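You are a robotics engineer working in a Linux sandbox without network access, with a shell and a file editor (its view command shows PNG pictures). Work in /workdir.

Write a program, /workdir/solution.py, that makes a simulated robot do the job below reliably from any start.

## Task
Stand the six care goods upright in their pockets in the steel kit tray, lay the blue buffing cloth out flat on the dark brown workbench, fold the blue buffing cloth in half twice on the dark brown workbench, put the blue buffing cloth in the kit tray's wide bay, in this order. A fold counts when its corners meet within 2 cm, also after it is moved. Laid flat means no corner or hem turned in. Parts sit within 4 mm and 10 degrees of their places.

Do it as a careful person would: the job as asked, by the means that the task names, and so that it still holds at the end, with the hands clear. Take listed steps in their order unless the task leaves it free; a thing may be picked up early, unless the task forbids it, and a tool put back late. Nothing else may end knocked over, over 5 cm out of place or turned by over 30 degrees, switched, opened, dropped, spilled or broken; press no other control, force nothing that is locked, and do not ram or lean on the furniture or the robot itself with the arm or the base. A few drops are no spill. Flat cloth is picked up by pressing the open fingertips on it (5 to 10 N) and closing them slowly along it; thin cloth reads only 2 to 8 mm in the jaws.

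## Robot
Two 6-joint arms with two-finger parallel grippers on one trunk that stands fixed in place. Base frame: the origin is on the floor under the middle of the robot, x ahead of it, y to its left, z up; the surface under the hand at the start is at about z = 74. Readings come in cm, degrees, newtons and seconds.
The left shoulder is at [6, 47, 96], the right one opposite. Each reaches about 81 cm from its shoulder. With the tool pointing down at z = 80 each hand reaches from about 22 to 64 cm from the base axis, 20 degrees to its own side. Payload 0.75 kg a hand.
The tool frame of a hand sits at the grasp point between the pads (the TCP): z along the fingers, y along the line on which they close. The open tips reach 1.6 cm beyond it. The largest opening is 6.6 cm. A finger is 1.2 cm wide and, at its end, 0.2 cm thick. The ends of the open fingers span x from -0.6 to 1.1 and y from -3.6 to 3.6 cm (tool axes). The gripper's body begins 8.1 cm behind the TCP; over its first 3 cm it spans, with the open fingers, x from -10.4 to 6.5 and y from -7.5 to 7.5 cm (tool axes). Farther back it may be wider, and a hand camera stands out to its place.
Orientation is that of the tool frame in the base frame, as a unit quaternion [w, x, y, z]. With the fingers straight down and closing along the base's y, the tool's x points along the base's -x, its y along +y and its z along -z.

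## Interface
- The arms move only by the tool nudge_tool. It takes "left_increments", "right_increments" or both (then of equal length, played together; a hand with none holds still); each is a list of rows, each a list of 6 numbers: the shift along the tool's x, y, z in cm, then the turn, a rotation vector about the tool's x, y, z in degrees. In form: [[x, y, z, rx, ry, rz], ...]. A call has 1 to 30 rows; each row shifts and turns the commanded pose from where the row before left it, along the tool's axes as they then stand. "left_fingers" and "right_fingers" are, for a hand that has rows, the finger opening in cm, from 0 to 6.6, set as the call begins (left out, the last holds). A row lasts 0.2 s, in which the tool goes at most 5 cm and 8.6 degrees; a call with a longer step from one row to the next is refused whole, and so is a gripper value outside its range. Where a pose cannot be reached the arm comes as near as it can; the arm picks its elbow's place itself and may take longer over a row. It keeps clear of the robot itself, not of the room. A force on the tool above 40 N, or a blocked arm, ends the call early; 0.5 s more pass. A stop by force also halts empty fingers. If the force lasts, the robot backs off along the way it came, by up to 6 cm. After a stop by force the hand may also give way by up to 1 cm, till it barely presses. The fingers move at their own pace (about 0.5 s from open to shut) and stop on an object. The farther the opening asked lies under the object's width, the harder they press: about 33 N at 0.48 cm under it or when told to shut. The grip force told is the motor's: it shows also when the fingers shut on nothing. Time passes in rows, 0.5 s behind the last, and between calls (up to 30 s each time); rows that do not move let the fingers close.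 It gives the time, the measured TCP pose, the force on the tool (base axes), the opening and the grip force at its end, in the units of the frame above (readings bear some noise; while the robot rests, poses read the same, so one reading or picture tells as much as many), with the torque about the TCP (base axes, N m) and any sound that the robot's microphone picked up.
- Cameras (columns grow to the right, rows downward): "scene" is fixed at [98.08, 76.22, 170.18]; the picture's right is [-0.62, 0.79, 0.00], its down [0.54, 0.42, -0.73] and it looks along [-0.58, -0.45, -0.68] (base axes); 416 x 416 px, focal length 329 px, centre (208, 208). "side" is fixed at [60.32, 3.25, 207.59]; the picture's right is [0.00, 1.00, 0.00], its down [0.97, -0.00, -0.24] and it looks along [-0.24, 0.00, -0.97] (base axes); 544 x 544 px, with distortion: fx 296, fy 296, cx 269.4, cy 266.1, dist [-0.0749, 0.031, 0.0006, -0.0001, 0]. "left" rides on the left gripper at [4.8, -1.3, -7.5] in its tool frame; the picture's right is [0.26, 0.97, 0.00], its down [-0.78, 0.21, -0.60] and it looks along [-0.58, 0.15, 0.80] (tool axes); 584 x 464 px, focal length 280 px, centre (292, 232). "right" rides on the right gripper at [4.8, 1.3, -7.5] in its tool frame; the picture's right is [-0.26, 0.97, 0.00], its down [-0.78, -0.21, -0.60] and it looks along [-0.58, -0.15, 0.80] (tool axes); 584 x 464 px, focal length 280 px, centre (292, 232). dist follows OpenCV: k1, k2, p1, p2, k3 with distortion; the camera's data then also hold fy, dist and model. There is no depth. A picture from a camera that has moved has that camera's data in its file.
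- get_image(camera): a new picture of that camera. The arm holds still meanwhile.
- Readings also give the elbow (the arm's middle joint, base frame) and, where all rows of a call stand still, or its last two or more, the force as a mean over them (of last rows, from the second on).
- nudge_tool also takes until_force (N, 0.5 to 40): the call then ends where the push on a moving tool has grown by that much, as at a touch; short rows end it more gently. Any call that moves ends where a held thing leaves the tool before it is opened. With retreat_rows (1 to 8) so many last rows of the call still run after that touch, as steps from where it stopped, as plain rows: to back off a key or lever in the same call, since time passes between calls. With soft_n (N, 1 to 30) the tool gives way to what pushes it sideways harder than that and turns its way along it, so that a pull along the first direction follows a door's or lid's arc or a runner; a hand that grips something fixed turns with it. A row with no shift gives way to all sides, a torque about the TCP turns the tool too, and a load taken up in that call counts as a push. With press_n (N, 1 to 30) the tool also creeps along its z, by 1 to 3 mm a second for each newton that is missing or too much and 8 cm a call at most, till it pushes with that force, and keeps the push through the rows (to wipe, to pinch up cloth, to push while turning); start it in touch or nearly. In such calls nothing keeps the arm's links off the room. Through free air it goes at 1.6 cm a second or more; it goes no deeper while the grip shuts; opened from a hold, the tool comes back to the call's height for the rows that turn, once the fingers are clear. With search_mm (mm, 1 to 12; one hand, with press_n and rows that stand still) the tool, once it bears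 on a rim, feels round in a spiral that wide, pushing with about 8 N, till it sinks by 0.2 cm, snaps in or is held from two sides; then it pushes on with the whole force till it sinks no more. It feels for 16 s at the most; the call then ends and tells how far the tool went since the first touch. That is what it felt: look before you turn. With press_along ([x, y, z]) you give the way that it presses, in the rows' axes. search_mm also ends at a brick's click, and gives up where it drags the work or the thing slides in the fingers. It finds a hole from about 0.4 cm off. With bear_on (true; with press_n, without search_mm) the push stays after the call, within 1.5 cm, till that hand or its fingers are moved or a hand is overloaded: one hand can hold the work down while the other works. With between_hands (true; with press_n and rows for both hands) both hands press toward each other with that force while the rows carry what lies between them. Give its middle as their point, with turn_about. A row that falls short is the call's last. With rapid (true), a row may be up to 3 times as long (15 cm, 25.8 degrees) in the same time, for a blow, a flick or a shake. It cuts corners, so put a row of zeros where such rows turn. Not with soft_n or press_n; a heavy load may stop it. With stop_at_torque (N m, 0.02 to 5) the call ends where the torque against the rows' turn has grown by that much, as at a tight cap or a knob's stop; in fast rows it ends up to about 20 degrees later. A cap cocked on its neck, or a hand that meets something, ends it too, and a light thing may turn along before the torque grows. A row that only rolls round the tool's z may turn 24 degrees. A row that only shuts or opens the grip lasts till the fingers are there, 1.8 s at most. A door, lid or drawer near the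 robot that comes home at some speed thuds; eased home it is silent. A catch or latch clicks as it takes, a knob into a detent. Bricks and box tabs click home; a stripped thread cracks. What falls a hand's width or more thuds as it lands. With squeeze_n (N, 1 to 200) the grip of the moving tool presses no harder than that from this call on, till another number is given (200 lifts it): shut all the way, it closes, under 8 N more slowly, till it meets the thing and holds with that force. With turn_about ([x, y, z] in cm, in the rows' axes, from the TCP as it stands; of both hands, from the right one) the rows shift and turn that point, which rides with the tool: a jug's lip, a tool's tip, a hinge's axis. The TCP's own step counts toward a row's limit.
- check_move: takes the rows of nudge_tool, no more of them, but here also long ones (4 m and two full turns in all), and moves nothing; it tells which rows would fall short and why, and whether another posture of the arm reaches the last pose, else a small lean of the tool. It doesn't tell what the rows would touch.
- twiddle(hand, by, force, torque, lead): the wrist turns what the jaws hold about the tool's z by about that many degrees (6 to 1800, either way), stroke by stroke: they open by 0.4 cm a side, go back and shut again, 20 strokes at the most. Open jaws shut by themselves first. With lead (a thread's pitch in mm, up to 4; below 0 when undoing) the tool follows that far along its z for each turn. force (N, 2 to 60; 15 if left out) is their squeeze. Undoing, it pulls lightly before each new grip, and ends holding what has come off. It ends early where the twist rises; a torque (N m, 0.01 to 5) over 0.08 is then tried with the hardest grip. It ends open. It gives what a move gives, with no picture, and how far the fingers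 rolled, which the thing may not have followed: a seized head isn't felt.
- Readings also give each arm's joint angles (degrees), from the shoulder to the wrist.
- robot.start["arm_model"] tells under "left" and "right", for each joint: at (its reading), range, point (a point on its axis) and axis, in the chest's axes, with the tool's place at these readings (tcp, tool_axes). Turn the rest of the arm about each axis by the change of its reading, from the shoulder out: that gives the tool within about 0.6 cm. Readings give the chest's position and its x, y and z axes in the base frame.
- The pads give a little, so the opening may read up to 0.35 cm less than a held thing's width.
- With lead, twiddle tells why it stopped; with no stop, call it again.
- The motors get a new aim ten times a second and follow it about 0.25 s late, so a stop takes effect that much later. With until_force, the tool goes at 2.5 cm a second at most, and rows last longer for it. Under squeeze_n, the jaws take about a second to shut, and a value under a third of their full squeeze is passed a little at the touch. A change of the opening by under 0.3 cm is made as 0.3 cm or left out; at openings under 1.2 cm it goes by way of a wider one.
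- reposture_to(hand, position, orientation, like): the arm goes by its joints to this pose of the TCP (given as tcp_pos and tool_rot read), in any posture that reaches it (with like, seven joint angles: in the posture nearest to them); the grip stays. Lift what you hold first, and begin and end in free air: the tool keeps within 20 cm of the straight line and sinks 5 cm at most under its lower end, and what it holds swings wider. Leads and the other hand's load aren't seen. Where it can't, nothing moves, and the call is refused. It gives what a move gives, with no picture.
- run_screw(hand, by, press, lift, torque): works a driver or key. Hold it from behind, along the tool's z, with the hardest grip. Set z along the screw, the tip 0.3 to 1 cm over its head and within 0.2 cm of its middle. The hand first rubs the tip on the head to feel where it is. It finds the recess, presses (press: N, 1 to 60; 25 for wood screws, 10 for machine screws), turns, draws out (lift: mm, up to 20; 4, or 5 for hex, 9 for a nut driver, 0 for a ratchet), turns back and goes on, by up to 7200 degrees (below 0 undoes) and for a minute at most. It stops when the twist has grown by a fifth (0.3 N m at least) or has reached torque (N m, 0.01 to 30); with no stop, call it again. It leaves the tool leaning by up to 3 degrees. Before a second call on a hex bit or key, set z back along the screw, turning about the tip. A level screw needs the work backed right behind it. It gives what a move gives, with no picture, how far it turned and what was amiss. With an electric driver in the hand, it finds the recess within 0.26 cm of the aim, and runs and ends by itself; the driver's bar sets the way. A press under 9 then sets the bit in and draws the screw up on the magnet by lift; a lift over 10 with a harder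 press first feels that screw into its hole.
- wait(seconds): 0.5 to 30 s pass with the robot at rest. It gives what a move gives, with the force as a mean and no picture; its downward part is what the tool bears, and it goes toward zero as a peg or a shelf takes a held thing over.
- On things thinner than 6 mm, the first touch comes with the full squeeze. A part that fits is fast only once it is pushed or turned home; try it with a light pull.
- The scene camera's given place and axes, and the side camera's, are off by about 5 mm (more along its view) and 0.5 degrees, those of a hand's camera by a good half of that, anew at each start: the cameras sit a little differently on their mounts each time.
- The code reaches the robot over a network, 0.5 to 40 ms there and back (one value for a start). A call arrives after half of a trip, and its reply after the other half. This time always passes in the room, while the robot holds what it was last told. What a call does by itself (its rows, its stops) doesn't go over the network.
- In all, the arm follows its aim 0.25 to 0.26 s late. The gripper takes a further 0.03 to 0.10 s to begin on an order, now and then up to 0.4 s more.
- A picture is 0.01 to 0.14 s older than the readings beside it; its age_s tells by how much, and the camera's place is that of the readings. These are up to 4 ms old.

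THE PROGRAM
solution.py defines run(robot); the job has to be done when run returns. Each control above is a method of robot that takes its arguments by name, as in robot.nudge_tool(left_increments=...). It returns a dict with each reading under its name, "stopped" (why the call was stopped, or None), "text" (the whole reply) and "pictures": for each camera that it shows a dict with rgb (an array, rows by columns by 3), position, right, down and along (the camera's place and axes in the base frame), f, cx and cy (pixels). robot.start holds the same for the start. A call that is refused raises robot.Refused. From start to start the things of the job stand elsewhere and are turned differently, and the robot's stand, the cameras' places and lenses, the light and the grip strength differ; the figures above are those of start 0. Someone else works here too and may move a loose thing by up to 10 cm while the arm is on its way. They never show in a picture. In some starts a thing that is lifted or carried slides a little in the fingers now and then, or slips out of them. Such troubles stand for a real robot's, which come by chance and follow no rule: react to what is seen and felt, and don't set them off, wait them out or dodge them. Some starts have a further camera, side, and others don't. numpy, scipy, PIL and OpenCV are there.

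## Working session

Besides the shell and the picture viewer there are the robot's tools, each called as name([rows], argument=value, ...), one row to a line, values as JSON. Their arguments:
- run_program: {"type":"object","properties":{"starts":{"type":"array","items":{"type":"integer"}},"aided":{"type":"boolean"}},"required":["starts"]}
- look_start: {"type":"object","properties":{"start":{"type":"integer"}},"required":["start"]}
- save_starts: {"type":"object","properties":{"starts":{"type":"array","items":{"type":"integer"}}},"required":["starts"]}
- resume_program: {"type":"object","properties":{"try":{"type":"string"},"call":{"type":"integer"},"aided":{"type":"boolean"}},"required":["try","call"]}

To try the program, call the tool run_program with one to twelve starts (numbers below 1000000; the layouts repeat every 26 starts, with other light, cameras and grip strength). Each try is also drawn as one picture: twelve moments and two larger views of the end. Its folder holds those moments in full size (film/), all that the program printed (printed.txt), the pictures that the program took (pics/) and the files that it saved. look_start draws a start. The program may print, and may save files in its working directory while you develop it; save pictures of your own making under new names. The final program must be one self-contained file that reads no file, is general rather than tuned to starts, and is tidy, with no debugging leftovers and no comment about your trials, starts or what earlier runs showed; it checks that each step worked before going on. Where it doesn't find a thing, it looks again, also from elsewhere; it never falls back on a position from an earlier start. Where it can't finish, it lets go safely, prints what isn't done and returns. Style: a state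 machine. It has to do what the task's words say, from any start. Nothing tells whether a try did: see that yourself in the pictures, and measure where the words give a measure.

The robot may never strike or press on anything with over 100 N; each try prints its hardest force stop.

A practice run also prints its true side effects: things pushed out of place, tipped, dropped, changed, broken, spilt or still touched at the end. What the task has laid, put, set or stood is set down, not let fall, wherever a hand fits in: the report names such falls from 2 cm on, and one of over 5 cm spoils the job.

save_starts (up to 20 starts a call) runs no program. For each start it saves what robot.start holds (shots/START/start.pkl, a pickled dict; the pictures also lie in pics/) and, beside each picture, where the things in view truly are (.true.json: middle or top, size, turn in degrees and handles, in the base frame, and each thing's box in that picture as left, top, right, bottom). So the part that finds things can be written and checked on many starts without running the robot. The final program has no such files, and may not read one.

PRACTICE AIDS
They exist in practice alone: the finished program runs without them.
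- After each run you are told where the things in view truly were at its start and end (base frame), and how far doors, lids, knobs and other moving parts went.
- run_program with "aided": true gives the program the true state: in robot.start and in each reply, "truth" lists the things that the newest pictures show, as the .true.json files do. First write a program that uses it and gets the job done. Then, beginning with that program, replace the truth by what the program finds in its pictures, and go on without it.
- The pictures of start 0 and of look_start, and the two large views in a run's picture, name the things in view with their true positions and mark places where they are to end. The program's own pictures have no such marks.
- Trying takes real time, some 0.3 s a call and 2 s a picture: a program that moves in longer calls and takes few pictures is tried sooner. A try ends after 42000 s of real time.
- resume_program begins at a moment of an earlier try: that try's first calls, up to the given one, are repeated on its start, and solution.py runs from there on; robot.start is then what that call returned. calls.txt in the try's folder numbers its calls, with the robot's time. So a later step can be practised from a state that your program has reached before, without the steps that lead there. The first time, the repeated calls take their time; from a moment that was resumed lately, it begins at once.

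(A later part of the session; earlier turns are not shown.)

```bash
cd /workdir && cat src/f_plan.py
```

```text
# ---------------------------------------------------------------- what stands where, and how to move it

BIN_TOP, HEAP_TOP = 86.0, 80.0
PLATE_FRONT, PLATE_TOP = 18.3, 84.0


@functools.lru_cache(maxsize=None)
def gripper_cloud(opening):
    """Points all over the gripper and the wrist, in the tool frame."""
    parts = [box_points(np.linspace(-10.4, 6.5, 12), np.linspace(-7.5, 7.5, 11), (-8.1,)),
             box_points((-10.4, 6.5), np.linspace(-7.5, 7.5, 11), (-9.6, -11.1)),
             round_points(*[(4.5, z) for z in (-14, -17, -20, -23)])[::3]]
    for side in (-1, 1):
        sections = finger_points(side, opening).reshape(3, 4, 3)
        for a, b in zip(sections, sections[1:]):
            corners = np.linspace(a, b, 8)
            parts += [corners.reshape(-1, 3), ((corners[:, :2] + corners[:, 2:]) / 2).reshape(-1, 3)]
    return np.vstack(parts)


def distance_chart(mask):
    """For each cell of the bench's chart, the distance in cm to the nearest cell of the mask."""
    return np.minimum(cv2.distanceTransform((~mask).astype(np.uint8), cv2.DIST_L2, 3) * BENCH_CHART.cell, 99)


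def on_chart(chart, points):
    """Values of a chart of the bench under the points."""
    index = np.clip(np.round(BENCH_CHART.cells(points)), 0, np.array(BENCH_CHART.shape[::-1]) - 1).astype(int)
    return chart[index[..., 1], index[..., 0]]


class World:
    """What is known to stand on the bench."""

    def __init__(self, tray):
        self.tray, self.tray_doubt = tray, np.zeros((3, 3))
        self.things = []
        self.bare = np.zeros(BENCH_CHART.shape, bool)
        self.to_bin = self.to_cloth = distance_chart(self.bare)

    def chart(self, views):
        """Note where the bench is bare, and where the bin and the cloth are."""
        self.bare = np.any([bench_grain(view)[1] > 0 for view in views], axis=0)
        points = BENCH_CHART.points(BENCH)

        def covered_by(colour):
            seen = np.any([(sample(view.likeness(colour), view.project(points)) > 0.5) & view.shows(view.project(points))
                           for view in views], axis=0)
            return cv2.morphologyEx((seen & ~self.bare).astype(np.uint8), cv2.MORPH_OPEN, np.ones((7, 7), np.uint8)) > 0

        self.to_bin = distance_chart(covered_by("orange")) - 2.5
        self.to_cloth = distance_chart(covered_by("blue") & (ndimage.binary_fill_holes(
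            cv2.morphologyEx(self.bare.astype(np.uint8), cv2.MORPH_CLOSE, np.ones((25, 25), np.uint8)))))

    def tray_touched(self, by=1.0):
        self.tray_doubt = self.tray_doubt + np.diag((by * vec(0.3, 0.3, 1.0)) ** 2)

    def move_tray(self, tray):
        for thing in self.things:
            if thing.pocket is not None:
                thing.pose = tray @ self.tray.inverse() @ thing.pose
        self.tray = tray

    def track_tray(self, view):
        """Fit a hand's view to the tray, and move the tray by its likely share of the misfit.

        Returns the tray as it stands relative to that camera and how unsure its pockets' place is, or None."""
        view, read = copy.copy(view), view.pose
        for thing in self.things:
            if thing.pocket is not None:
                view.hide(thing.points, 4)
        goods = np.max([view.likeness(colour) for colour in ("red", "yellow", "green", "pink", "blue")], axis=0) > 0.7
        view.hidden = view.hidden | cv2.dilate(cv2.erode(goods.astype(np.uint8), np.ones((5, 5))), np.ones((15, 15)))
        lever = -np.column_stack([np.eye(6)[:, :2], np.append(np.radians(np.cross(UP, read.p - self.tray.p)), UP)])
        scatter = np.linalg.inv(spread(0.2, 0.2, 0.15, 0.4, 0.4, 0.4)) + lever @ self.tray_doubt @ lever.T
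        fits = []
        for shift in [np.zeros(3)] + [0.6 * direction(angle) for angle in range(0, 360, 60)]:
            view.pose = read
            share, information = fit_view(view, self.tray.shifted(shift), np.linalg.inv(scatter), (12, 8, 5, 3, 3))
            fits.append((share - 0.05 * norm(shift), shift, view.pose, information))
            if share > 0.85:
                break
        share, shift, pose, information = max(fits, key=lambda fit: fit[0])
        P('  tray share %.2f' % share, len(fits), len(visible_edges(view, self.tray)[0]), shift, read.twist_to(pose))
        if share < 0.68:
            return None
        seen = read @ pose.inverse() @ self.tray.shifted(shift)
        x, y, yaw = self.tray_doubt @ lever.T @ np.linalg.solve(scatter, read.twist_to(pose))
        noise = np.linalg.inv(information + 1e-3 * np.eye(6))
        self.tray_doubt = self.tray_doubt - self.tray_doubt @ lever.T @ np.linalg.solve(scatter + noise, lever @ self.tray_doubt)
        self.move_tray(self.tray.moved(vec(x + shift[0], y + shift[1], 0, 0, 0, yaw)))
        swing = np.hstack([np.eye(3), np.radians(np.cross(np.eye(3), seen.apply((STRIP, 0, FOAM)) - read.p)).T])[:2]
        return seen, np.sqrt(np.trace(swing @ np.linalg.inv(np.linalg.inv(scatter) + information) @ swing.T))

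    @staticmethod
    def on_bench(point):
        return 14 < point[0] < 88 and -60 < point[1] < 84

    def level_at(self, point):
        """The height of the surface under a point."""
        x, y, _ = self.tray.local(point)
        return BENCH if abs(x) > TRAY_HALF[0] or abs(y) > TRAY_HALF[1] else FOAM if x < STRIP_EDGE else FLOOR

    def pocket_pose(self, number, yaw=0.0):
        return Pose(np.append(POCKETS[number][1], FLOOR), about_z(yaw))

    def in_pocket(self, number, checked=False):
        return Thing(KINDS[POCKETS[number][0]], self.tray @ self.pocket_pose(number), number, checked)

    def gaps(self, points, without=None):
        """The least distance of the points from each thing that is in the way."""
        local = self.tray.local(points)
        walls = np.maximum(np.abs((np.abs(local[:, :2]) - TRAY_HALF + 0.2).max(1)) - 0.2, local[:, 2] - RIM)
        foam = solid_distances(local - vec(STRIP, 0, BENCH), vec(3.55, 12, FOAM - BENCH))
        gaps = [points[:, 2] - BENCH, walls, foam, np.maximum(points[:, 0] - PLATE_FRONT, points[:, 2] - PLATE_TOP),
                np.maximum(on_chart(self.to_bin, points), points[:, 2] - BIN_TOP),
                np.maximum(on_chart(self.to_cloth, points), points[:, 2] - HEAP_TOP) + 0.3]
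        return np.array([gap.min() for gap in gaps + [t.distances(points) for t in self.things if t is not without]])

    def carrying_path(self, start, end, cloud, without):
        """Poses from start to end, each as low as lets the cloud pass over everything."""
        twist = start.twist_to(end)
        shares = np.linspace(0, 1, int(max(norm(twist[:3]) / 1.5, norm(twist[3:]) / 8)) + 3)
        poses, rises = [start.toward(end, share) for share in shares], []
        for pose in poses:
            points = pose.apply(cloud)
            rises.append(next((rise for rise in range(14) if self.gaps(points + rise * UP, without).min() > 1.0), 14))
        rises = ndimage.maximum_filter1d(rises, 3)
        steps = np.abs(np.subtract.outer(range(len(poses)), range(len(poses))))
        return [pose.shifted(rise * UP) for pose, rise in zip(poses, (rises - 1.2 * steps).max(1))]


def entry_poses(kind, way, steepness):
    """Poses that take a thing into its pocket, relative to its seat: tilted, it dips the corner that lies
    toward heading `way` in, leans it against the walls there, and rights itself along them."""
    toward = np.sign(direction(way).round(3)) if kind.symmetry else direction(way)
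    corner = toward * kind.size / 2
    slope = steepness * toward * np.minimum((0.6 if kind.symmetry else 0.8) / kind.size, 0.27)
    dip = 0.6 * steepness
    poses = []
    for tilt, inward, depth in ((1, -0.25, -0.7), (1, -0.25, dip), (1, 0.22, dip), (0, 0.18, 1.0)):
        R = turn(tilt * np.degrees(np.arctan(norm(slope))) * np.cross(UP, unit(slope)))
        poses.append(Pose(corner - R @ corner + inward * toward + (FOAM - FLOOR - depth) * UP, R))
    return poses


class Transfer:
    """One way to move a thing: with which arm and grasp (the tool in the thing's frame), and where to.

    Fingers that close `askew` to the thing's faces turn it by that much."""

    def __init__(self, arm, thing, tool, width, askew):
        self.arm, self.thing, self.width, self.askew = arm, thing, width, askew
        self.approach = thing.pose.inverse() @ tool
        self.grasp = Pose(thing.pose.p, about_z(askew) @ thing.pose.R).inverse() @ tool
        self.wide, self.loose = min(OPEN, width + 2.6 + abs(askew) / 15), min(OPEN, width + 0.8)
        self.target = self.pocket = self.joints = None
        self.cost = 0.0

    def standoff(self, tool):
        """The tool lifted until its fingertips are above the thing."""
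        points = (tool @ self.grasp.inverse()).apply(self.thing.kind.points)
        return tool.shifted((points[:, 2].max() + 1.5 - tool.apply(finger_points(1, 0))[:, 2].min()) * UP)

    def way_in(self):
        """The tool high above the thing, just above it, and at the grasp."""
        tool = self.thing.pose @ self.approach
        standoff = self.standoff(tool)
        return standoff.shifted(max(85 - standoff.apply(GRIPPER)[:, 2].min(), 0) * UP), standoff, tool

    def viewpoint(self, blank):
        """Joints near the way in from which the hand's camera sees the whole thing."""
        arm, view = self.arm, copy.copy(blank)
        for q in itertools.chain([arm.joints_for(self.way_in()[0], self.joints)], arm.viewpoints(self.thing.middle, (23, 27, 32, 38))):
            if q is not None:
                view.pose = arm.camera_at(q)[0]
                if view.frames(view.project(self.thing.points), 25).all():
                    return q
        raise Trouble("the %s cannot be seen from nearby" % self.thing.kind.name)

    def station(self, world, tool, opening, headroom=8):
        """Joints and cost of having the hand at a pose, or None where it cannot come or does not fit."""
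        q = self.arm.joints_for(tool, np.zeros(6))
        if q is None or abs(q[5]) > 160 or self.arm.joints_for(tool.shifted(headroom * UP), q) is None:
            return None
        gaps = world.gaps(tool.apply(gripper_cloud(opening)), self.thing)
        if gaps.min() < 0.12:
            return None
        strain = 0.1 * max(30 - q[2], 0) + 0.1 * max(22 - q[4], 0) + 0.5 * max(q[1] - 65, 0)
        return q, 3 * (np.maximum(1.3 - gaps, 0) ** 2).sum() + strain

    def path(self, world, start, end, held):
        cloud = np.vstack([gripper_cloud(self.width), held.apply(self.thing.kind.points[::2])])
        return world.carrying_path(start, end, cloud, self.thing)

    def to(self, world, target, pocket=None):
        """This transfer ending at a target pose, or None."""
        station = self.station(world, target @ self.grasp, self.loose if pocket is not None else self.wide)
        if station is None:
            return None
        transfer = copy.copy(self)
        transfer.target, transfer.pocket = target, pocket
        transfer.cost += station[1] + norm(turn_of(target.R @ self.thing.pose.R.T)) / 150
        return transfer

    def entries(self, world, held):
        """The ways into the pocket that the hand has room for, the best first."""
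        kind, found = self.thing.kind, []
        for way, steepness in itertools.product(range(45, 405, 90 if kind.symmetry else 45), (1.0, 0.7, 0.4)):
            poses = entry_poses(kind, way, steepness)
            stations = [self.station(world, self.target @ pose @ held.inverse(), self.width, 0) for pose in poses]
            if all(stations):
                found.append((max(cost for _, cost in stations) + 12 * (1 - steepness), poses))
        return [poses for _, poses in sorted(found, key=lambda entry: entry[0])]

    def passable(self, world):
        start, end = (tool.shifted(3.2 * UP) for tool in (self.thing.pose @ self.approach, self.target @ self.grasp))
        joints = self.arm.line(self.path(world, start, end, self.grasp.inverse()), 3.0, seed=self.joints)
        return joints is not None and all(q[4] > 11 and abs(q[3]) < 100 for q in joints)


def grasps(world, arm, thing, leans, askews=(0,), stretch=0.0):
    """The transfers that can take a thing up as it stands or lies, the easiest first.

    At a `stretch` of 1 the fingertips take it high up and at its near end."""
    kind, axes = thing.kind, thing.pose.R
    if not kind.symmetry and abs(axes[2, 2]) > 0.7:
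        outward = heading(thing.middle - arm.shoulder)
        closings, askews = [(outward + yaw, kind.size[0]) for yaw in range(0, 360, 15)], (0,)
    else:
        level = [(np.cross(axes[:, 2], UP), kind.size[0])] if not kind.symmetry else \
            [(axes[:, i], kind.size[i]) for i in (0, 1) if abs(axes[2, i]) < 0.4]
        closings = [(heading(axis) + side, width) for axis, width in level for side in (-90, 90)]
    found = []
    for (yaw, width), lean, askew in itertools.product(closings, leans, askews):
        if askew and width > 3:
            continue
        pad = thing.pose.apply(kind.grip * UP) if thing.upright else thing.middle
        pad[2] = max(pad[2], thing.points[:, 2].min() + 1.6)
        R = pointing_down(yaw + askew, lean)
        length = np.abs(direction(yaw) @ axes) @ kind.size if kind.symmetry else 0.0
        nearer = max(length / 2 - 1.0 - 0.3 * width * abs(np.tan(np.radians(askew))), 0)
        pad += stretch * ((kind.high_grip - kind.grip) * UP * thing.upright - nearer * direction(yaw) - 0.35 * R[:, 2])
        tool = Pose(pad - R @ PAD, R)
        transfer = Transfer(arm, thing, tool, width, askew)
        station = transfer.station(world, tool, transfer.wide)
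        if station is not None:
            transfer.joints, transfer.lean = station[0], lean
            transfer.cost = station[1] + abs(lean) / 12 + abs(askew) / 5 + 3.0 * (width > 5.2) + abs(station[0][5]) / 200
            found.append(transfer)
    return sorted(found, key=lambda transfer: transfer.cost)


def cheapest(world, transfers):
    ranked = sorted((transfer for transfer in transfers if transfer), key=lambda transfer: transfer.cost)
    return next((transfer for transfer in ranked[:12] if transfer.passable(world)), None)


def plan_stowing(world, arm, thing):
    """A transfer that takes a standing thing straight to a free pocket of its kind, or None."""
    taken = [other.pocket for other in world.things if other is not thing]
    pockets = [n for n, pocket in enumerate(POCKETS) if pocket[0] == thing.kind.name and n not in taken]
    if not thing.upright:
        return None
    return cheapest(world, [grasp.to(world, world.tray @ world.pocket_pose(n, yaw), n)
                            for grasp in grasps(world, arm, thing, (0, 10, 20))[:8] for n in pockets
                            for yaw in range(0, 360, thing.kind.symmetry or 45)])


def free_spots(world, thing, home, limit):
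    """Places on the bench with room for a thing and within `limit` of `home`, the handiest first."""
    roomy = distance_chart(~ndimage.binary_closing(world.bare, iterations=4))
    spots = []
    for xy in box_points(np.arange(28, 78, 2.0), np.arange(-25, 72, 2.0), (0,))[:, :2]:
        reach, way = norm(xy - home), norm(xy - thing.middle[:2])
        if reach < limit:
            gap = world.gaps(np.append(xy, BENCH + 2)[None], thing)[1:].min()
            room = min(gap, on_chart(roomy, xy) + 2)
            if room > 6 or (way < 7 and gap > 4.5):
                spots.append((max(reach - 53, 0) + max(28 - reach, 0) + 0.5 * max(10 - room, 0) + way / 15, xy))
    return [xy for _, xy in sorted(spots, key=lambda spot: spot[0])]


def plan_standing(world, options, home, limit=np.inf):
    """A transfer with one of these grasps that stands their thing on the bench near `home`, or None."""
    thing = options[0].thing
    upended = np.eye(3) if thing.pose.R[2, 2] > -0.5 else turn((0, 90, 0))
    for xy in free_spots(world, thing, home, limit)[:120]:
        transfer = cheapest(world, [
            grasp.to(world, resting(thing.kind, about_z(yaw + heading(thing.pose.R[:, 0])) @ upended, xy).pose)
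            for grasp in options if norm(xy - grasp.arm.shoulder[:2]) < 76 for yaw in range(0, 360, 15)])
        if transfer:
            return transfer
    return None


def plan_staging(world, arms, thing, stretch):
    """A transfer that stands a thing where the left hand takes it more easily, or None."""
    home = arms[0].shoulder[:2]
    options = [grasp for arm in arms
               for grasp in grasps(world, arm, thing, (-45, -30, 0, 15, 25, 30, 35, 40, 44, 48, 51, 54, 57, 60),
                                   (0, -15, 15, -28, 28, -38, 38) if thing.upright else (0,), stretch)[:6 if thing.upright else 16]]
    limit = max(norm(thing.middle[:2] - home) - 1.5, 56) if thing.upright else np.inf
    return plan_standing(world, options, home, limit) if options else None


def plan_next(world, arms, things):
    """The next transfer: straight into a pocket if that can be done, else to a better place on the bench."""
    nearest = sorted(things, key=lambda thing: norm(thing.middle - arms[0].shoulder))
    lowest = sorted(nearest, key=lambda thing: thing.kind.size[2])
    plans = itertools.chain((plan_stowing(world, arms[0], thing) for thing in lowest),
                            (plan_staging(world, arms, thing, stretch) for stretch in (0, 0.5, 1) for thing in nearest))
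    return next((plan for plan in plans if plan), None)
```

```bash
cd /workdir && cat src/h_job.py
```

```text
# ---------------------------------------------------------------- the job

# x, y, z, heading of the camera, lean
SURVEY_POSES = ((42, 20, 106, -25, 20), (40, 50, 106, 10, 20), (40, 8, 108, -90, 10), (34, 8, 108, -150, -15))
MORE_SURVEY_POSES = ((50, 35, 104, 0, 10), (36, 50, 106, -90, 0), (40, 20, 106, 90, 0), (36, 30, 106, 180, -10))
RIGHT_POSES = ((40, -12, 104, 45, 0), (36, -25, 102, -40, -10), (40, -14, 102, 140, 0), (44, -4, 100, 30, 30),
               (34, -18, 106, -110, 0))


class Job:
    """The state machine. Each state is a method that returns the next one."""

    def __init__(self, robot):
        self.body = Body(robot)
        self.left, self.right = self.body.arms
        self.calibration = self.world = self.grain = self.blank = None
        self.transfer = self.held = None
        self.attempts = collections.Counter()

    def run(self):
        state = self.wake
        while state:
            try:
                state = state()
            except Trouble as trouble:
                state = self.recover(state, trouble)

    def attempt(self, what, limit):
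        """Count a try at something; false once it has been tried too often."""
        self.attempts[what] += 1
        return self.attempts[what] <= limit

    def visit(self, arm, poses):
        """Look from those of the poses, all high above the bench, that are in reach."""
        views = []
        for x, y, z, yaw, lean in poses:
            q = arm.joints_for(Pose([x, y, z], pointing_down(yaw, lean)), np.zeros(6))
            if q is not None:
                self.body.travel(arm, q, fingers=OPEN)
                views.append(self.body.look(arm))
        return views

    # getting to know the bench and the arms

    def wake(self):
        for arm in self.body.arms:
            self.body.synchronise(arm)
        return self.find_tray

    def guess_tray(self):
        """The tray's rough place by the fixed cameras, or by the left hand's if they do not show it well."""
        for arm in self.body.arms:
            self.body.park(arm)
        guesses = [search_tray(self.body.picture(camera)) for camera in self.body.fixed_cameras]
        if max(score for score, _ in guesses) < 0.3 or not self.attempt("tray by the fixed cameras", 2):
            self.attempts["tray by the fixed cameras"] = 0
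            guesses = [search_tray(view) for view in self.visit(self.left, MORE_SURVEY_POSES)]
        return max(guesses, key=lambda guess: guess[0])[1]

    def find_tray(self):
        for arm in self.body.arms:
            arm.errors[:] = 0
        self.calibration = Calibration(self.body.arms, self.guess_tray())
        return self.calibrate_left

    def calibrate_left(self):
        """Learn the left arm's faults from how it sees the tray from several sides."""
        arm, calibration = self.left, self.calibration
        self.blank = self.body.look(arm)
        views, options, good = [self.blank], calibration.viewpoints(arm, self.blank), 0
        while good < 5:
            if not options or len(views) > good + 3:
                raise Trouble("the tray is not where it was seen")
            q, _ = options.pop(int(np.argmax([calibration.gain(arm, *option) for option in options])))
            self.body.travel(arm, q, fingers=OPEN)
            views.append(self.body.look(arm))
            align_view(views[-1], calibration.tray)
            share, information = fit_view(views[-1], calibration.tray)
            good += share > 0.7 and calibration.add(arm, views[-1], information)
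        arm.mount = fit_mount(arm, views)
        self.world = World(calibration.tray)
        return self.survey

    def calibrate_right(self):
        """Learn the right arm's faults from the bench's mottle, as the left hand's camera charted it."""
        arm = self.right
        self.body.park(self.left)
        views, good = self.visit(arm, RIGHT_POSES), 0
        for view in views:
            view.pose = arm.camera_at(view.q)[0]
            matches, information = fit_to_bench(view, self.grain)
            good += matches >= 12 and self.calibration.add(arm, view, information, of_tray=False)
        if good < 3:
            raise Trouble("the right hand's camera does not know the bench again")
        arm.mount = fit_mount(arm, views)
        self.body.park(arm)
        return self.choose

    def locate_tray(self):
        """Look at the whole tray with the empty left hand, and find it anew if it has been moved. Returns the view."""
        arm, world = self.left, self.world
        self.body.park(self.right)
        for tries in range(4):
            places = list(itertools.islice(arm.viewpoints(world.tray.apply([STRIP / 2, 0, FOAM]), (28, 33, 38), 87), 8))
            if not places:
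                break
            self.body.travel(arm, places[tries * 3 % len(places)], fingers=OPEN)
            view = self.body.look(arm)
            world.tray_touched()
            if world.track_tray(view):
                return view
            world.move_tray(search_tray(view, world.tray.p[:2] - 34, world.tray.p[:2] + 34)[1])
            world.tray_touched(3)
            if world.track_tray(view):
                return view
            world.move_tray(self.guess_tray())
        raise Trouble("the tray is not found")

    # the goods

    def seated(self, view, pocket):
        """The good that a view shows standing in a pocket, or None."""
        world, view = self.world, copy.copy(view)
        thing = world.in_pocket(pocket)
        seat, distance = thing.pose, norm(thing.middle - view.pose.p)
        for other in world.things:
            if other.pocket not in (None, pocket) and norm(other.middle - view.pose.p) < distance:
                view.hide(other.points, 2)
        if view.shows(view.project(thing.points[thing.points[:, 2] > FOAM])).mean() < 0.5:
            return None
        thing.fit(view, np.eye(3), (0.2, 0.2, 0.4, 2, 2, 2), 0.5)
        miss = seat.twist_to(thing.pose)
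        P('  seated', pocket, '%.2f %.2f' % (thing.score, thing.sharpness), miss)
        least = 0.3 if any(other.pocket == pocket and other.checked for other in world.things) else 0.62
        return thing if thing.score > least and norm(miss[:2]) < 0.7 and miss[2] < 0.6 and norm(miss[3:5]) < 9 else None

    def identify(self, views):
        """Work out from the views which goods stand in their pockets and where the others are."""
        world = self.world
        world.things = [world.in_pocket(pocket, True) for pocket in range(len(POCKETS))
                        if any(self.seated(view, pocket) for view in views)]
        for name, kind in KINDS.items():
            placed = [thing for thing in world.things if thing.kind is kind]
            lacking, loose = sum(pocket[0] == name for pocket in POCKETS) - len(placed), []
            for upright in (True, False):
                if sum(thing.score > 0.8 for thing in loose) < lacking:
                    for level, view in itertools.product((BENCH, FLOOR, FOAM), views):
                        loose += spot(view, kind, lambda p: world.on_bench(p) and world.level_at(p) == level, level, upright)
                    loose = distinct([thing for thing in loose if thing.score > 0.6
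                                      and all(norm(thing.middle - other.middle) > 3 for other in placed)], views)
            world.things += loose[:lacking]

    def survey(self):
        """Find the tray and all the goods, in their pockets or not."""
        views = [self.locate_tray()] + self.visit(self.left, SURVEY_POSES)
        if self.grain is None:
            grains = [bench_grain(view) for view in views]
            self.grain = sum(grain for grain, _ in grains) / np.maximum(sum(bare for _, bare in grains), 1)
        self.identify(views)
        if len(self.world.things) < len(POCKETS):
            views += self.visit(self.left, MORE_SURVEY_POSES)
            self.identify(views)
        self.world.chart(views)
        for t in self.world.things: P(t.kind.name, t.pocket, round(t.score, 2), t.middle, round(heading(t.pose.R[:, 0])), t.upright)
        return self.choose if self.right.mount is not self.right.given_mount else self.calibrate_right

    def choose(self):
        loose = [thing for thing in self.world.things if thing.pocket is None and self.attempts[thing.kind.name] < 14]
        self.transfer = plan_next(self.world, self.body.arms, loose)
        if self.transfer is None:
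            done = sum(thing.pocket is not None for thing in self.world.things) == len(POCKETS)
            return self.finish if done or not self.attempt("look for more goods", 2) else self.survey
        self.attempts[self.transfer.thing.kind.name] += 1
        t = self.transfer; P('PLAN', t.thing.kind.name, t.arm.side, 'lean', t.lean, 'askew', t.askew, 'width', t.width, 'pocket', t.pocket, t.thing.middle, '->', t.target.p, 'cost %.1f' % t.cost)
        return self.approach

    def approach(self):
        """Bring the open hand near the thing and look at it closely."""
        transfer, body = self.transfer, self.body
        arm, thing = transfer.arm, transfer.thing
        body.park(body.other(arm))
        body.rise(arm)
        body.travel(arm, transfer.viewpoint(self.blank), 85, transfer.wide)
        view, before = body.look(arm), thing.pose
        others = spot(view, thing.kind, lambda p: norm(p - thing.middle) < 4, thing.points[:, 2].min(), thing.upright)
        thing.refit(view)
        P('  close look %.2f' % thing.score, before.twist_to(thing.pose), [round(o.score, 2) for o in others])
        if others and others[0].score > max(thing.score + 0.03, 0.7):
            thing.pose = others[0].pose
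            return self.choose
        if thing.score < 0.55:
            raise Trouble("the %s is not where it was seen" % thing.kind.name)
        if any(arm.joints_for(tool, transfer.joints) is None for tool in transfer.way_in()):
            return self.choose
        return self.grip

    def grip(self):
        """Lower the fingers round the thing, shut them and lift it a little."""
        transfer, body = self.transfer, self.body
        arm, thing = transfer.arm, transfer.thing
        high, standoff, tool = transfer.way_in()
        body.travel(arm, arm.joints_for(high, transfer.joints), 85)
        body.move(arm, [standoff], 2.0)
        body.settle([arm], 0.4)
        view = body.look(arm)
        P('  standoff %.2f %.2f' % (view.shows(view.project(thing.points)).mean(), thing.agreement(view)))
        if view.shows(view.project(thing.points)).mean() > 0.5 and thing.agreement(view) < 0.35:
            raise Trouble("the %s is not under the hand" % thing.kind.name)
        body.move(arm, [tool], 1.0)
        before = thing.pose
        thing.fit(body.look(arm), np.eye(3), (1, 1, 0.2, 0.3, 0.3, 5 * bool(thing.kind.symmetry) + 0.1), 0.6)
        P('  at grasp %.2f %.2f' % (thing.score, thing.sharpness), before.twist_to(thing.pose), 'tool miss', arm.tool.twist_to(thing.pose @ transfer.approach))
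        if thing.score < 0.45:
            raise Trouble("the %s is not between the fingers" % thing.kind.name)
        tool = thing.pose @ transfer.approach
        if norm(arm.tool.p - tool.p) > 0.3 and arm.joints_for(tool) is not None:
            body.move(arm, [tool], 0.6, free=False)
            body.settle([arm], 0.3)
        body.fingers([arm], 0.0, squeeze_n=thing.kind.squeeze)
        P('  gripped', arm.opening, arm.grip, arm.tool.twist_to(tool))
        if not transfer.width - 0.6 < arm.opening < transfer.width + 0.5 + abs(transfer.askew) / 20:
            raise Trouble("the fingers did not close on the %s" % thing.kind.name)
        if transfer.askew:
            thing.pose = resting(thing.kind, about_z(transfer.askew) @ thing.pose.R, thing.middle[:2]).pose
            return self.release
        self.held = transfer.grasp.inverse()
        body.move(arm, [arm.tool_at(arm.goal).shifted(3.0 * UP)], 1.0, free=False)
        self.look_at_held()
        return self.carry

    def holds(self):
        return self.held is not None and self.transfer.arm.opening > self.transfer.width - 0.7

    def look_at_held(self):
        """Measure how the thing sits in the fingers; returns the view."""
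        arm, kind = self.transfer.arm, self.transfer.thing.kind
        if not self.holds():
            raise Trouble("the %s has left the fingers" % kind.name)
        view, tool = self.body.look(arm), arm.tool
        thing = Thing(kind, tool @ self.held).refit_held(view, tool)
        before = self.held
        if thing.score > 0.45:
            self.held = tool.inverse() @ thing.pose
        LOG[-1]['held'] = (kind.name, thing.pose.p, thing.pose.R)
        P('  held %.2f %.2f' % (thing.score, thing.sharpness), before.twist_to(self.held), arm.opening)
        view.hide(thing.points, 5)
        return view

    def carry(self):
        transfer = self.transfer
        arm = transfer.arm
        end = (transfer.target @ self.held.inverse()).shifted((3.6 if transfer.pocket is not None else 2.0) * UP)
        joints = arm.line(transfer.path(self.world, arm.tool_at(arm.goal), end, self.held), 2.2)
        if joints is None:
            high = arm.joints_for(end.shifted(6 * UP), np.zeros(6))
            if high is None:
                raise Trouble("the %s hand cannot carry the %s there" % (arm.side, transfer.thing.kind.name))
            self.body.rise(arm, 90)
            self.body.travel(arm, high, 90)
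            self.body.move(arm, [end], 2.0)
        else:
            self.body.follow({arm: joints})
        return self.set_down if transfer.pocket is None else self.seat

    def set_down(self):
        """Stand the held thing on the bench."""
        transfer, body = self.transfer, self.body
        arm, kind = transfer.arm, transfer.thing.kind
        self.look_at_held()
        tool = transfer.target @ self.held.inverse()
        body.move(arm, [tool.shifted(1.0 * UP)], 1.2)
        body.settle([arm], 0.3)
        body.move(arm, [tool.shifted(-0.35 * UP)], 0.4, free=False)
        transfer.thing.pose = resting(kind, transfer.target.R, (arm.tool @ self.held).apply(kind.middle)[:2]).pose
        P('  set down', (arm.tool @ self.held).p, arm.force)
        return self.release

    def seat(self):
        """Line the held thing up over its pocket by sight and ease it in, a corner first."""
        transfer, body, world = self.transfer, self.body, self.world
        arm, place = transfer.arm, world.tray.inverse() @ transfer.target
        tool_for = lambda pose: seat @ pose @ self.held.inverse()
        straight = lambda height: tool_for(Pose(height * UP, np.eye(3)))
        height = lambda: seat.local((arm.tool @ self.held).p)[2]
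        seat = transfer.target
        for tries in range(5):
            world.tray_touched(1.0 if tries else 0.5)
            sighting = world.track_tray(self.look_at_held())
            for rise in (7, 12):
                if (not sighting or sighting[1] > 0.12) and arm.joints_for(straight(rise)) is not None:
                    body.move(arm, [straight(rise)], 2.0)
                    sighting = world.track_tray(self.look_at_held()) or sighting
            if not sighting:
                raise Trouble("the tray is not where it was seen")
            seat, transfer.target = sighting[0] @ place, world.tray @ place
            entries = transfer.entries(world, self.held)
            if not entries:
                break
            above, *inward = entries[tries // 2 % len(entries)]
            body.move(arm, [tool_for(above.shifted(0.8 * UP))], 1.6)
            body.move(arm, [tool_for(above)], 0.5)
            sighting = world.track_tray(self.look_at_held()) or sighting
            seat = sighting[0] @ place
            P('  ABOVE', len(entries), turn_of(above.R), (seat.inverse() @ arm.tool @ self.held).twist_to(above), 'doubt %.2f' % sighting[1])
            body.move(arm, [tool_for(inward[0])], 0.3, free=False)
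            P('  DIP', (seat.inverse() @ arm.tool @ self.held).twist_to(inward[0]), arm.force)
            body.move(arm, [tool_for(pose) for pose in inward[1:]], 0.35, free=False)
            self.look_at_held()
            P('  UPRIGHT', (seat.inverse() @ arm.tool @ self.held).twist_to(inward[-1]), arm.force)
            if height() < 1.55 and (arm.tool @ self.held).R[2, 2] > 0.985:
                lowest = max(0.05, FOAM + 0.1 - straight(0).apply(finger_points(1, 0))[:, 2].min())
                body.move(arm, [straight(0.7), straight(min(lowest, 0.7))], 0.4, free=False)
                P('  HOME %.2f' % lowest, (seat.inverse() @ arm.tool @ self.held).p, arm.force)
                if height() < lowest + 0.6:
                    transfer.thing.pose, transfer.thing.pocket = transfer.target, transfer.pocket
                    return self.release
            body.move(arm, [arm.tool_at(arm.goal).shifted(2.4 * UP)], 0.6, free=False)
        raise Trouble("the %s does not go into its pocket" % transfer.thing.kind.name)

    def release(self):
        """Let go and back off; what was put in a pocket is checked."""
        transfer, body = self.transfer, self.body
        arm = transfer.arm
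        body.fingers([arm], transfer.wide if transfer.pocket is None else transfer.loose)
        self.held = None
        body.move(arm, [transfer.standoff(arm.tool_at(arm.goal))], 1.2, free=False)
        body.rise(arm)
        if transfer.pocket is not None:
            body.fingers([arm], OPEN)
            close = body.look(arm)
            views = (close, self.locate_tray())
            P('  TRUE', [(t['centre'], t['yaw'], t['tilt']) for t in true(transfer.thing.kind.name)], self.world.tray.p)
            if not any(self.seated(view, transfer.pocket) for view in views):
                raise Trouble("the %s does not sit in its pocket" % transfer.thing.kind.name)
            transfer.thing.checked = True
        return self.choose

    def put_aside(self):
        """Stand the held thing somewhere on the bench, to be taken anew."""
        transfer = copy.copy(self.transfer)
        arm = transfer.arm
        foot = (arm.tool @ self.held).apply(transfer.thing.kind.points)[:, 2].min()
        self.body.move(arm, [arm.tool_at(arm.goal).shifted(max(RIM + 0.4 - foot, 0) * UP)], 0.8, free=False)
        self.look_at_held()
        transfer.thing.pose, transfer.joints = arm.tool @ self.held, arm.goal
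        transfer.grasp = transfer.approach = self.held.inverse()
        transfer = plan_standing(self.world, [transfer], self.left.shoulder[:2])
        if transfer is None:
            raise Trouble("there is no place to stand the %s" % self.transfer.thing.kind.name)
        self.transfer = transfer
        return self.carry

    # when a step fails

    def recover(self, state, trouble):
        P('TROUBLE', state.__name__, trouble)
        if not self.attempt("trouble", 14):
            return None
        if self.holds():
            return self.put_aside
        return self.back_off

    def back_off(self):
        """Open the hands, lift them clear and look at everything anew."""
        self.held = None
        for arm in self.body.arms:
            if arm.tool.p[2] < 90 and self.transfer and arm is self.transfer.arm:
                self.body.fingers([arm], max(arm.opening, self.transfer.loose))
            self.body.rise(arm)
        return self.survey if self.world else self.find_tray

    def finish(self):
        P('DONE', [t.pocket for t in self.world.things])
        for arm in self.body.arms:
            self.body.rise(arm)
            self.body.park(arm)


def run(robot):
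    Job(robot).run()
```

```bash
cd /workdir && cat src/dev2.py exp/cx.py exp/c1.py exp/c2.py exp/g1.py an.py
```

```text
import pickle, time
LOG=[]; OUT=open('out.txt','w'); T0=time.time()
np.set_printoptions(linewidth=200,suppress=True,precision=2)
class Spy:
    def __init__(s,r): s.r=r; s.start=r.start; s.Refused=r.Refused; s.clock=r.start.get('clock',0); s.truth=r.start.get('truth'); s.n=0; s.last=r.start; SPY.append(s)
    def __getattr__(s,name):
        def call(**k):
            try: r=getattr(s.r,name)(**k)
            except s.Refused as e: P('REFUSED',name,str(e)[:200]); s.n+=1; raise
            s.n+=1; s.clock=r.get('clock',s.clock); s.truth=r.get('truth',s.truth)
            if 'clock' in r: s.last=r
            if r.get('stopped'): P('STOPPED',name,r['stopped'])
            return r
        return call
SPY=[]
def P(*a): print('[%d %.0fs]'%(SPY[0].n,SPY[0].clock),*a,file=OUT,flush=True)
def true(name): return [t for t in (SPY[0].truth or []) if name in t['name']]
_look=Body.look
def look(self,arm):
    v=_look(self,arm); v.n=SPY[0].n
    LOG.append(dict(n=SPY[0].n,side=arm.side,q=arm.q.copy(),pose=(v.pose.p,v.pose.R),mount=(arm.mount.p,arm.mount.R),opening=arm.opening,truth=SPY[0].truth,errors=arm.errors.copy(),tint=v.bench_tint))
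    return v
Body.look=look
STOPS=[]
_send=Body.send
def send(self,rows,fingers=None,**o):
    b={a:a.q.copy() for a in rows}; _send(self,rows,fingers,**o)
    for a in rows: STOPS.append(dict(n=SPY[0].n,side=a.side,before=b[a],q=a.q.copy(),goal=a.goal.copy(),aim=a.aim.copy(),drift=a.drift.copy(),loads=a.loads(a.q),give=a.give.copy(),rows=len(rows[a]),force=a.force.copy()))
Body.send=send
def dump(**k): pickle.dump(dict(log=LOG,stops=STOPS,start={a:b for a,b in SPY[0].start.items() if a!='pictures'},**k),open('log.pkl','wb'))
class Saver(pickle.Pickler):
    def persistent_id(s,o):
        if isinstance(o,type) and globals().get(o.__name__) is o and o.__module__==Pose.__module__: return ('cls',o.__name__)
        if isinstance(o,Spy): return ('robot',)
        if isinstance(o,Kind): return ('kind',o.name)
class Loader(pickle.Unpickler):
    def persistent_load(s,p): return globals()[p[1]] if p[0]=='cls' else SPY[0] if p[0]=='robot' else KINDS[p[1]]
def mark(r): return [r['clock']]+list(r['left_tcp_pos'])+list(r['right_tcp_pos'])
def keep(job,state):
    """checkpoint before a state"""
    with open('ck_%d.pkl'%SPY[0].n,'wb') as f:
        pickle.dump(dict(n=SPY[0].n,mark=mark(SPY[0].last),state=state),f)
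        j=copy.copy(job); j.grain=None; j.calibration=None
        if j.blank is not None:
            j.blank=copy.copy(j.blank)
            for k in ('smooth','shade','tint','tint_bounds'): setattr(j.blank,k,None)
            j.blank.likenesses={}
        Saver(f).dump(j)
def revive():
    import glob
    m=np.array(mark(SPY[0].start)); best=[]
    for f in glob.glob('/workdir/ck/*.pkl')+glob.glob('/workdir/runs/*/ck_*.pkl'):
        h=pickle.load(open(f,'rb')); d=np.abs(np.array(h['mark'])-m); best.append((d[0]*0.05+d[1:].sum(),f))
    d,f=min(best,key=lambda b:(round(b[0],2),[-ord(c) for c in b[1]]))
    if d>1.0: f=BASE
    with open(f,'rb') as fh:
        h=pickle.load(fh); job=Loader(fh).load()
    SPY[0].n=h['n']; P('REVIVED',f,'%.2f'%d,h['state'])
    if 'clock' in SPY[0].start: job.body.note(SPY[0].start)
    if d>1.0:
        SPY[0].n=CALL
        for arm in job.body.arms: job.body.synchronise(arm)
    return job,h['state']
BASE=CALL=None
KEEP=set()
def drive(job,state):
    while state:
        if state.__name__ in KEEP: keep(job,state.__name__)
        try: state=state()
        except Trouble as trouble: state=job.recover(state,trouble)
def main(robot):
    if 'arm_model' in robot.start:
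        job=Job(robot); drive(job,job.wake)
    else:
        job,state=revive(); drive(job,getattr(job,state))
def run(robot):
    robot=Spy(robot)
    try: main(robot)
    except Exception:
        import traceback; P(traceback.format_exc()); print('EXC')
    P('real',time.time()-T0)
    dump()
# cloth experiment helpers (truth guided)
FINGERTIP = vec(0.35, 0, TIP)
def tip_pose(point, R): return Pose(point - R @ FINGERTIP, R)
def tip(arm): return arm.tool.apply(FINGERTIP)
def gtip(arm): return arm.tool_at(arm.goal).apply(FINGERTIP)
def holding(arm, point, yaw, least=0):
    out = heading(point - arm.shoulder)
    for lean in np.arange(least, 80, 1.0):
        pose = tip_pose(point, pointing_down(yaw, lean, out))
        reach = pose.apply(arm.model.wrist) - arm.shoulder
        if norm(reach) < 54: break
    return pose
def softness(arm):
    J=arm.model.jacobian(arm.goal)[1][2]
    return float((J**2*vec(0.16,0.16,0.19,0.5,0.5,0.5)).sum()*0.573)
class X:
    def __init__(s,job):
        s.job=job; s.b=job.body; s.L,s.R=job.left,job.right; s.yaw={}
        s.b.picture('side'); t=true('steel kit tray')[0]
        s.T=Pose(job.world.tray.p-vec(*t['centre'][:2],0),np.eye(3)); P('gauge',s.T.p)
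    def cloth(s,tag='',cams=('side',)):
        for c in cams: s.b.picture(c)
        t=true('blue')[0]; c=s.T.apply(np.array(t['own_corners']))
        P(tag,'open',t['lies_open'],'top',t['top_z'],c.round(1).tolist(),'sides',[round(norm(c[i]-c[i-1]),1) for i in (1,2,3,0)],'diag',round(norm(c[0]-c[2]),1),round(norm(c[1]-c[3]),1))
        s.t=t; return c
    def pinch_pose(s,arm,point,closing,free=0,quiet=False):
        best=None
        for d in sorted(range(-free,free+1,10),key=abs):
            for side in (90,-90):
                yaw=closing+d+side; out=heading(point-arm.shoulder)
                for lean in range(0,50,4):
                    lean*=np.sign(np.cos(np.radians(yaw-out)))
                    pose=tip_pose(point,pointing_down(yaw,lean)); q=arm.joints_for(pose,np.zeros(6))
                    if q is not None and q[2]>28 and q[1]<67 and arm.joints_for(pose.shifted(8*UP),q) is not None:
                        cost=abs(lean)+abs(d)/2+abs(wrap(yaw-out))/10
                        if best is None or cost<best[0]: best=(cost,pose,q,yaw,lean)
                        break
        s.yaw[arm]=best[3]
        if not quiet: P('  pinch pose',arm.side,point,'yaw',round(best[3]),'lean',best[4])
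        return best[1:3]
    def pinch(s,what,opening=3.5,force=8.0,squeeze=60,look=True):
        """what: {arm:(point,closing,free)}"""
        b=s.b; poses={}
        for arm,(point,closing,free) in what.items():
            pose,q=s.pinch_pose(arm,vec(*point[:2],BENCH),closing,free); poses[arm]=pose
            b.rise(arm,80); b.travel(arm,arm.joints_for(pose.shifted(8*UP),q),81,opening)
        b.move_both({a:[p.shifted(1.5*UP)] for a,p in poses.items()},2.0)
        b.settle(list(poses),0.3)
        soft={a:softness(a) for a in poses}; depth={a:force*soft[a]-0.2 for a in poses}
        b.move_both({a:[p.shifted(-depth[a]*UP)] for a,p in poses.items()},0.5,free=False)
        for k in range(2):
            if all(abs(a.force[2]-force)<3 for a in poses): break
            P('  adjust',[(a.side,a.force[2],round(soft[a],3),tip(a)[2].round(2)) for a in poses])
            for a in poses: depth[a]+=(force-a.force[2])*soft[a]*0.8*(abs(a.force[2]-force)>2)
            b.move_both({a:[p.shifted(-depth[a]*UP)] for a,p in poses.items()},0.5,free=False)
        for a in poses:
            P('  pressed',a.side,tip(a),a.force)
            if look: b.look(a)
        b.send({a:[[0.0]*6] for a in poses},0.0,squeeze_n=squeeze)
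        for a in poses: P('  shut',a.side,tip(a),a.force,a.opening,a.grip)
        b.move_both({a:[p.shifted(2.5*UP)] for a,p in poses.items()},0.8,free=False)
        for a in poses:
            P('  lifted',a.side,tip(a),a.force,a.opening,a.grip)
            if look: b.look(a)
    def go(s,paths,step=3.0,yaws=None,least=0,free=False):
        """paths: {arm:[tip points]}"""
        poses={}
        n=None
        for arm,pts in paths.items():
            pts=[gtip(arm)]+[np.array(p,float) for p in pts]; y0=s.yaw[arm]; y1=(yaws or {}).get(arm,y0); y1=y0+wrap(y1-y0)
            fine=[a+(b-a)*t for a,b in zip(pts,pts[1:]) for t in ((0.34,0.67,1) if len(pts)<5 else (1,))]
            poses[arm]=[holding(arm,p,y0+(y1-y0)*(i+1)/len(fine),least) for i,p in enumerate(fine)]; s.yaw[arm]=y1
        s.b.move_both(poses,step,free=free)
        P('  at',*[(a.side,tip(a).round(1).tolist(),(tip(a)-gtip(a)).round(1).tolist(),a.force.tolist(),a.opening,a.grip) for a in paths])
    def drop(s,arms,opening=3.0,up=8):
        s.b.fingers(arms,opening)
        s.b.move_both({a:[a.tool_at(a.goal).shifted(up*UP)] for a in arms},2.0,free=False)
    def overview(s,arm,point,d=(34,38,42,46)):
        s.b.rise(arm); s.b.travel(arm,next(arm.viewpoints(vec(*point[:2],BENCH),d)),fingers=OPEN); return s.b.look(arm)
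def trial(x,what,opening=4.0,force=8.0,squeeze=60,roll=0.0,steps=None,look=False,tag=''):
    b=x.b; poses={}
    for arm,(point,closing) in what.items():
        pose,q=x.pinch_pose(arm,vec(*point[:2],BENCH),closing,0,quiet=True)
        poses[arm]=tip_pose(vec(*point[:2],BENCH),pose.R@turn((roll,0,0)))
        if norm(arm.tool.p-pose.p)>14 or norm(turn_of(arm.tool.R@pose.R.T))>40: b.travel(arm,arm.joints_for(pose.shifted(5*UP),q),78,opening)
    b.move_both({a:[p.shifted(3*UP),p.shifted(1.0*UP)] for a,p in poses.items()},2.5,fingers=opening)
    b.move_both({a:[p.shifted(-(force*softness(a)*0.8-0.2)*UP)] for a,p in poses.items()},0.5,free=False)
    info={a:'F %.0f z %.2f roll %.1f M %.2f'%(a.force[2],tip(a)[2],np.degrees(a.tool.R[2,1]),np.array(SPY[0].last[a.side+'_moment'])@a.tool.R[:,0]) for a in poses}
    if look:
        for a in poses: b.look(a)
    t0=SPY[0].clock
    for o in steps or [0.0]: b.send({a:[[0.0]*6] for a in poses},o,squeeze_n=squeeze)
    for a in poses: info[a]+=' shut %.2f/%.0f in %.1fs'%(a.opening,a.grip,SPY[0].clock-t0)
    try: b.move_both({a:[p.shifted(2.5*UP)] for a,p in poses.items()},1.0,free=False)
    except Slip as e: P('slip',str(e)[:40])
    for a in poses:
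        v=b.look(a); t=tip(a); px=v.project(a.tool.apply([[1.0,0,1.2],[1.3,0,1.3],[1.6,0,1.5]]))
        P('TRIAL',tag,'o',opening,'F',force,'roll',roll,a.side,info[a],'lifted %.2f/%.0f'%(a.opening,a.grip),'top',[t['top_z'] for t in true('blue')],v.n)
    b.move_both({a:[p.shifted(0.8*UP)] for a,p in poses.items()},1.5,free=False)
    b.send({a:[[0.0]*6] for a in poses},opening)
    b.move_both({a:[p.shifted(3*UP)] for a,p in poses.items()},2.5,free=False)
def main(robot):
    job,state=revive(); experiment(job)
def drag_lay(x,yc,w,far,near,h,step=2.0):
    L,R=x.L,x.R
    x.go({L:[(far,yc+w/2,74+h+3)],R:[(far,yc-w/2,74+h+3)]}); x.b.wait(1.0)
    path=[(far+(near-far)*t,75.2+(h+1.8)*(1-t)) for t in np.linspace(0,1,8)[1:]]
    e=[0]*(len(path)-2)+[0.4,0.8]
    x.go({L:[(a,yc+w/2-k,z) for (a,z),k in zip(path,e)],R:[(a,yc-w/2+k,z) for (a,z),k in zip(path,e)]},step)
def sides(c):
    far=sorted(sorted(c,key=lambda p:-p[0])[:2],key=lambda p:-p[1]); near=sorted(sorted(c,key=lambda p:p[0])[:2],key=lambda p:-p[1])
    v=unit((far[0]-far[1])*vec(1,1,0)); return far,near,np.cross(v,UP),v
def stretch(x,yc,w,z=106,xx=45):
    L,R=x.L,x.R
    for k in range(8):
        x.go({L:[(xx,yc+w/2,z)],R:[(xx,yc-w/2,z)]})
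        lag=w-(tip(L)[1]-tip(R)[1])
        if lag>0.7: return w-lag
        w+=1.5
    return w
def arc(a,b,height,end=75.4,n=9):
    return [vec(*(a[:2]+(b[:2]-a[:2])*t),a[2]+(end-a[2])*t+height*np.sin(np.pi*t)**0.8) for t in np.linspace(0,1,n+1)[1:-1]]+[vec(*b[:2],end)]
def watch_drop(x,arms,opening=3.0):
    x.b.fingers(arms,opening)
    for up in (0,2,3,4):
        if up: x.b.move_both({a:[a.tool_at(a.goal).shifted(up*UP)] for a in arms},1.5,free=False)
        for a in arms: x.b.look(a)
        x.cloth('drop+%d'%up)
def first(x):
    L,R=x.L,x.R
    c=x.cloth('start'); m=x.T.apply(x.t['centre'])
    inside=lambda i,d=1.6: c[i]+d*unit((m-c[i])*vec(1,1,0))
    x.pinch({L:(inside(3),heading(m-c[3])+90,40),R:(inside(1),heading(m-c[1])+90,40)},look=False)
    x.go({L:[gtip(L)+12*UP,(42,10,102)],R:[gtip(R)+12*UP,(42,-20,102)]},yaws={L:-90,R:90})
def experiment(job):
    x=X(job); L,R=x.L,x.R
    first(x)
    drag_lay(x,-7,41,58,34,22); x.cloth('laid')
    x.drop([L,R],4.5)
    c=x.cloth('released'); m=x.T.apply(x.t['centre'])
    inside=lambda i,d=2.0: c[i]+d*unit((m-c[i])*vec(1,1,0))
    x.pinch({L:(inside(2),heading(m-c[2])+90,60),R:(inside(1,1.2),heading(m-c[1])+90,40)},look=False)
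    x.go({L:[gtip(L)+12*UP,(42,7,106)],R:[gtip(R)+12*UP,(42,-21,106)]},yaws={L:-90,R:90}); x.cloth('up')
    w=stretch(x,-7,31)
    drag_lay(x,-7,w,65,29,28); x.cloth('laid')
    x.drop([L,R],4.5); c=x.cloth('round2')
    far,near,u,v=sides(c); d,e=0.8,2.6
    x.pinch({L:(far[0]-d*u-e*v,heading(v),0),R:(far[1]-d*u+e*v,heading(v),0)},opening=4.0)
    x.go({L:[gtip(L)+12*UP,(55,8,106)],R:[gtip(R)+12*UP,(55,-22,106)]},yaws={L:0,R:0}); x.cloth('up')
    w=stretch(x,-7,30,xx=55); x.b.look(L); x.b.look(R)
    drag_lay(x,-7,w,65,29,28); x.cloth('laid')
    watch_drop(x,[L,R],4.5)
    x.b.park(L); x.overview(R,(43,-7),(42,46,50)); c=x.cloth('flat'); keep(job,'flat')
BASE='/workdir/runs/014_start1/ck_277.pkl'; CALL=317
def experiment(job):
    x=X(job); L,R=x.L,x.R
    for a in (L,R): x.b.rise(a,82)
    c=x.cloth('flat')
    for tag,end,d,e,ang,o,steps in [('A',0,1.2,2.3,0,3,None),('A',0,1.2,2.3,0,3,[2,1.2,0]),('B',0,1.2,3.0,0,4,None),('C',0,1.9,1.9,45,3,None),('D',0,2.0,2.0,-45,3,None),
                        ('A',1,1.2,2.3,0,3,None),('B',1,1.2,3.0,0,4,[3,2,1.2,0]),('C',1,1.9,1.9,-45,3,None),('D',1,2.0,2.0,45,3,None),('E',1,2.2,1.5,90,3,None),('F',1,1.0,1.5,90,4,None)]:
        far,near,u,v=sides(c); p=near if end else far; u=-u if end else u
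        trial(x,{L:(p[0]-d*u-e*v,heading(v)+ang),R:(p[1]-d*u+e*v,heading(v)-ang)},o,7,200,steps=steps,tag=tag+str(end))
        c0=c; c=x.cloth('   after'); P('   moved',(c-c0).round(1).tolist())
KEEP={'finish'}
import sys,pickle,json,glob,os
for _f in sorted(glob.glob('/workdir/src/[a-z]_*.py')): exec(compile(open(_f).read(),_f,'exec'))
np.set_printoptions(linewidth=200,suppress=True,precision=2)
def load(d):
    st,log=pickle.load(open(f'runs/{d}/log.pkl','rb'))
    chest=Pose(st['chest position'],np.array(st['chest axes']).T)
    K={h:Kinematics(st['arm_model'][h],chest) for h in('left','right')}
    return st,log,K
def rd(r,h): return Pose(r[h+'_tcp_pos'],from_quaternion(r[h+'_tool_rot']))
def shot(s):
    st=pickle.load(open(f'shots/{s}/start.pkl','rb')); th={}
    for f in sorted(glob.glob(f'shots/{s}/pics/*.true.json')):
        for t in json.load(open(f))['things']: th[(t['name'],tuple(t.get('centre',t.get('top'))))]=t
    return st,list(th.values())
def named(th,n): return [t for t in th if t['name']==n]
def save(f,rgb): cv2.imwrite('v/'+f,np.ascontiguousarray(rgb[:,:,::-1]),[cv2.IMWRITE_JPEG_QUALITY,92])
def grid(ims,cols):
    ims=list(ims)
    while len(ims)%cols: ims.append(ims[0]*0)
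    return np.vstack([np.hstack(ims[i:i+cols]) for i in range(0,len(ims),cols)])
def hand_views(d):
    L=pickle.load(open(f'runs/{d}/log.pkl','rb')); out=[]
    fs=sorted([f[:-4] for f in glob.glob(f'runs/{d}/pics/*.png') if f.endswith(('_left.png','_right.png'))],key=lambda f:int(os.path.basename(f).split('_')[0]))
    fs=fs[-len(L['log']):]
    for e,f in zip(L['log'],fs):
        assert f.endswith(e['side'])
        j=json.load(open(f+'.json')); j['rgb']=cv2.imread(f+'.png')[:,:,::-1]
        v=View(j); v.given=v.pose; v.pose=Pose(*e['pose']); v.q=e['q']; v.e=e; v.bench_tint=e.get('tint',v.bench_tint); v.f=f; v.n=e['n']; v.side=e['side']
        v.tool=v.pose@Pose(*e['mount']).inverse()
        for side in(-1,1): v.hide(v.tool.apply(finger_points(side,e['opening'])),6)
        out.append(v)
    return L,out
TRUE={'bottle':'polish bottle','jar':'wax jar','bar':'buffing bar','block':'scouring block','brush':'hand brush'}
def draw(im,v,t,col=(0,255,255),k=1,off=(0,0)):
    for c,_,px in t.drawn(v): cv2.polylines(im,[np.round(((px+0.5-off)*k-0.5)*16).astype(np.int32)],True,col,1,cv2.LINE_AA,4)
def crop(v,ts,size=260,r=6.0,c=None):
    c=ts[0].middle if c is None else c; p=v.project(c); r=v.focal[0]*r/v.pose.local(c)[2]; k=size/2/r; off=p+0.5-r
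    im=cv2.warpAffine(v.rgb,np.array([[k,0,(0.5-off[0])*k-0.5],[0,k,(0.5-off[1])*k-0.5]]),(size,size),flags=cv2.INTER_CUBIC)
    im=(255*(im/255.)**0.75).astype(np.uint8)
    for t in ts: draw(im,v,t,k=k,off=off)
    return im
```

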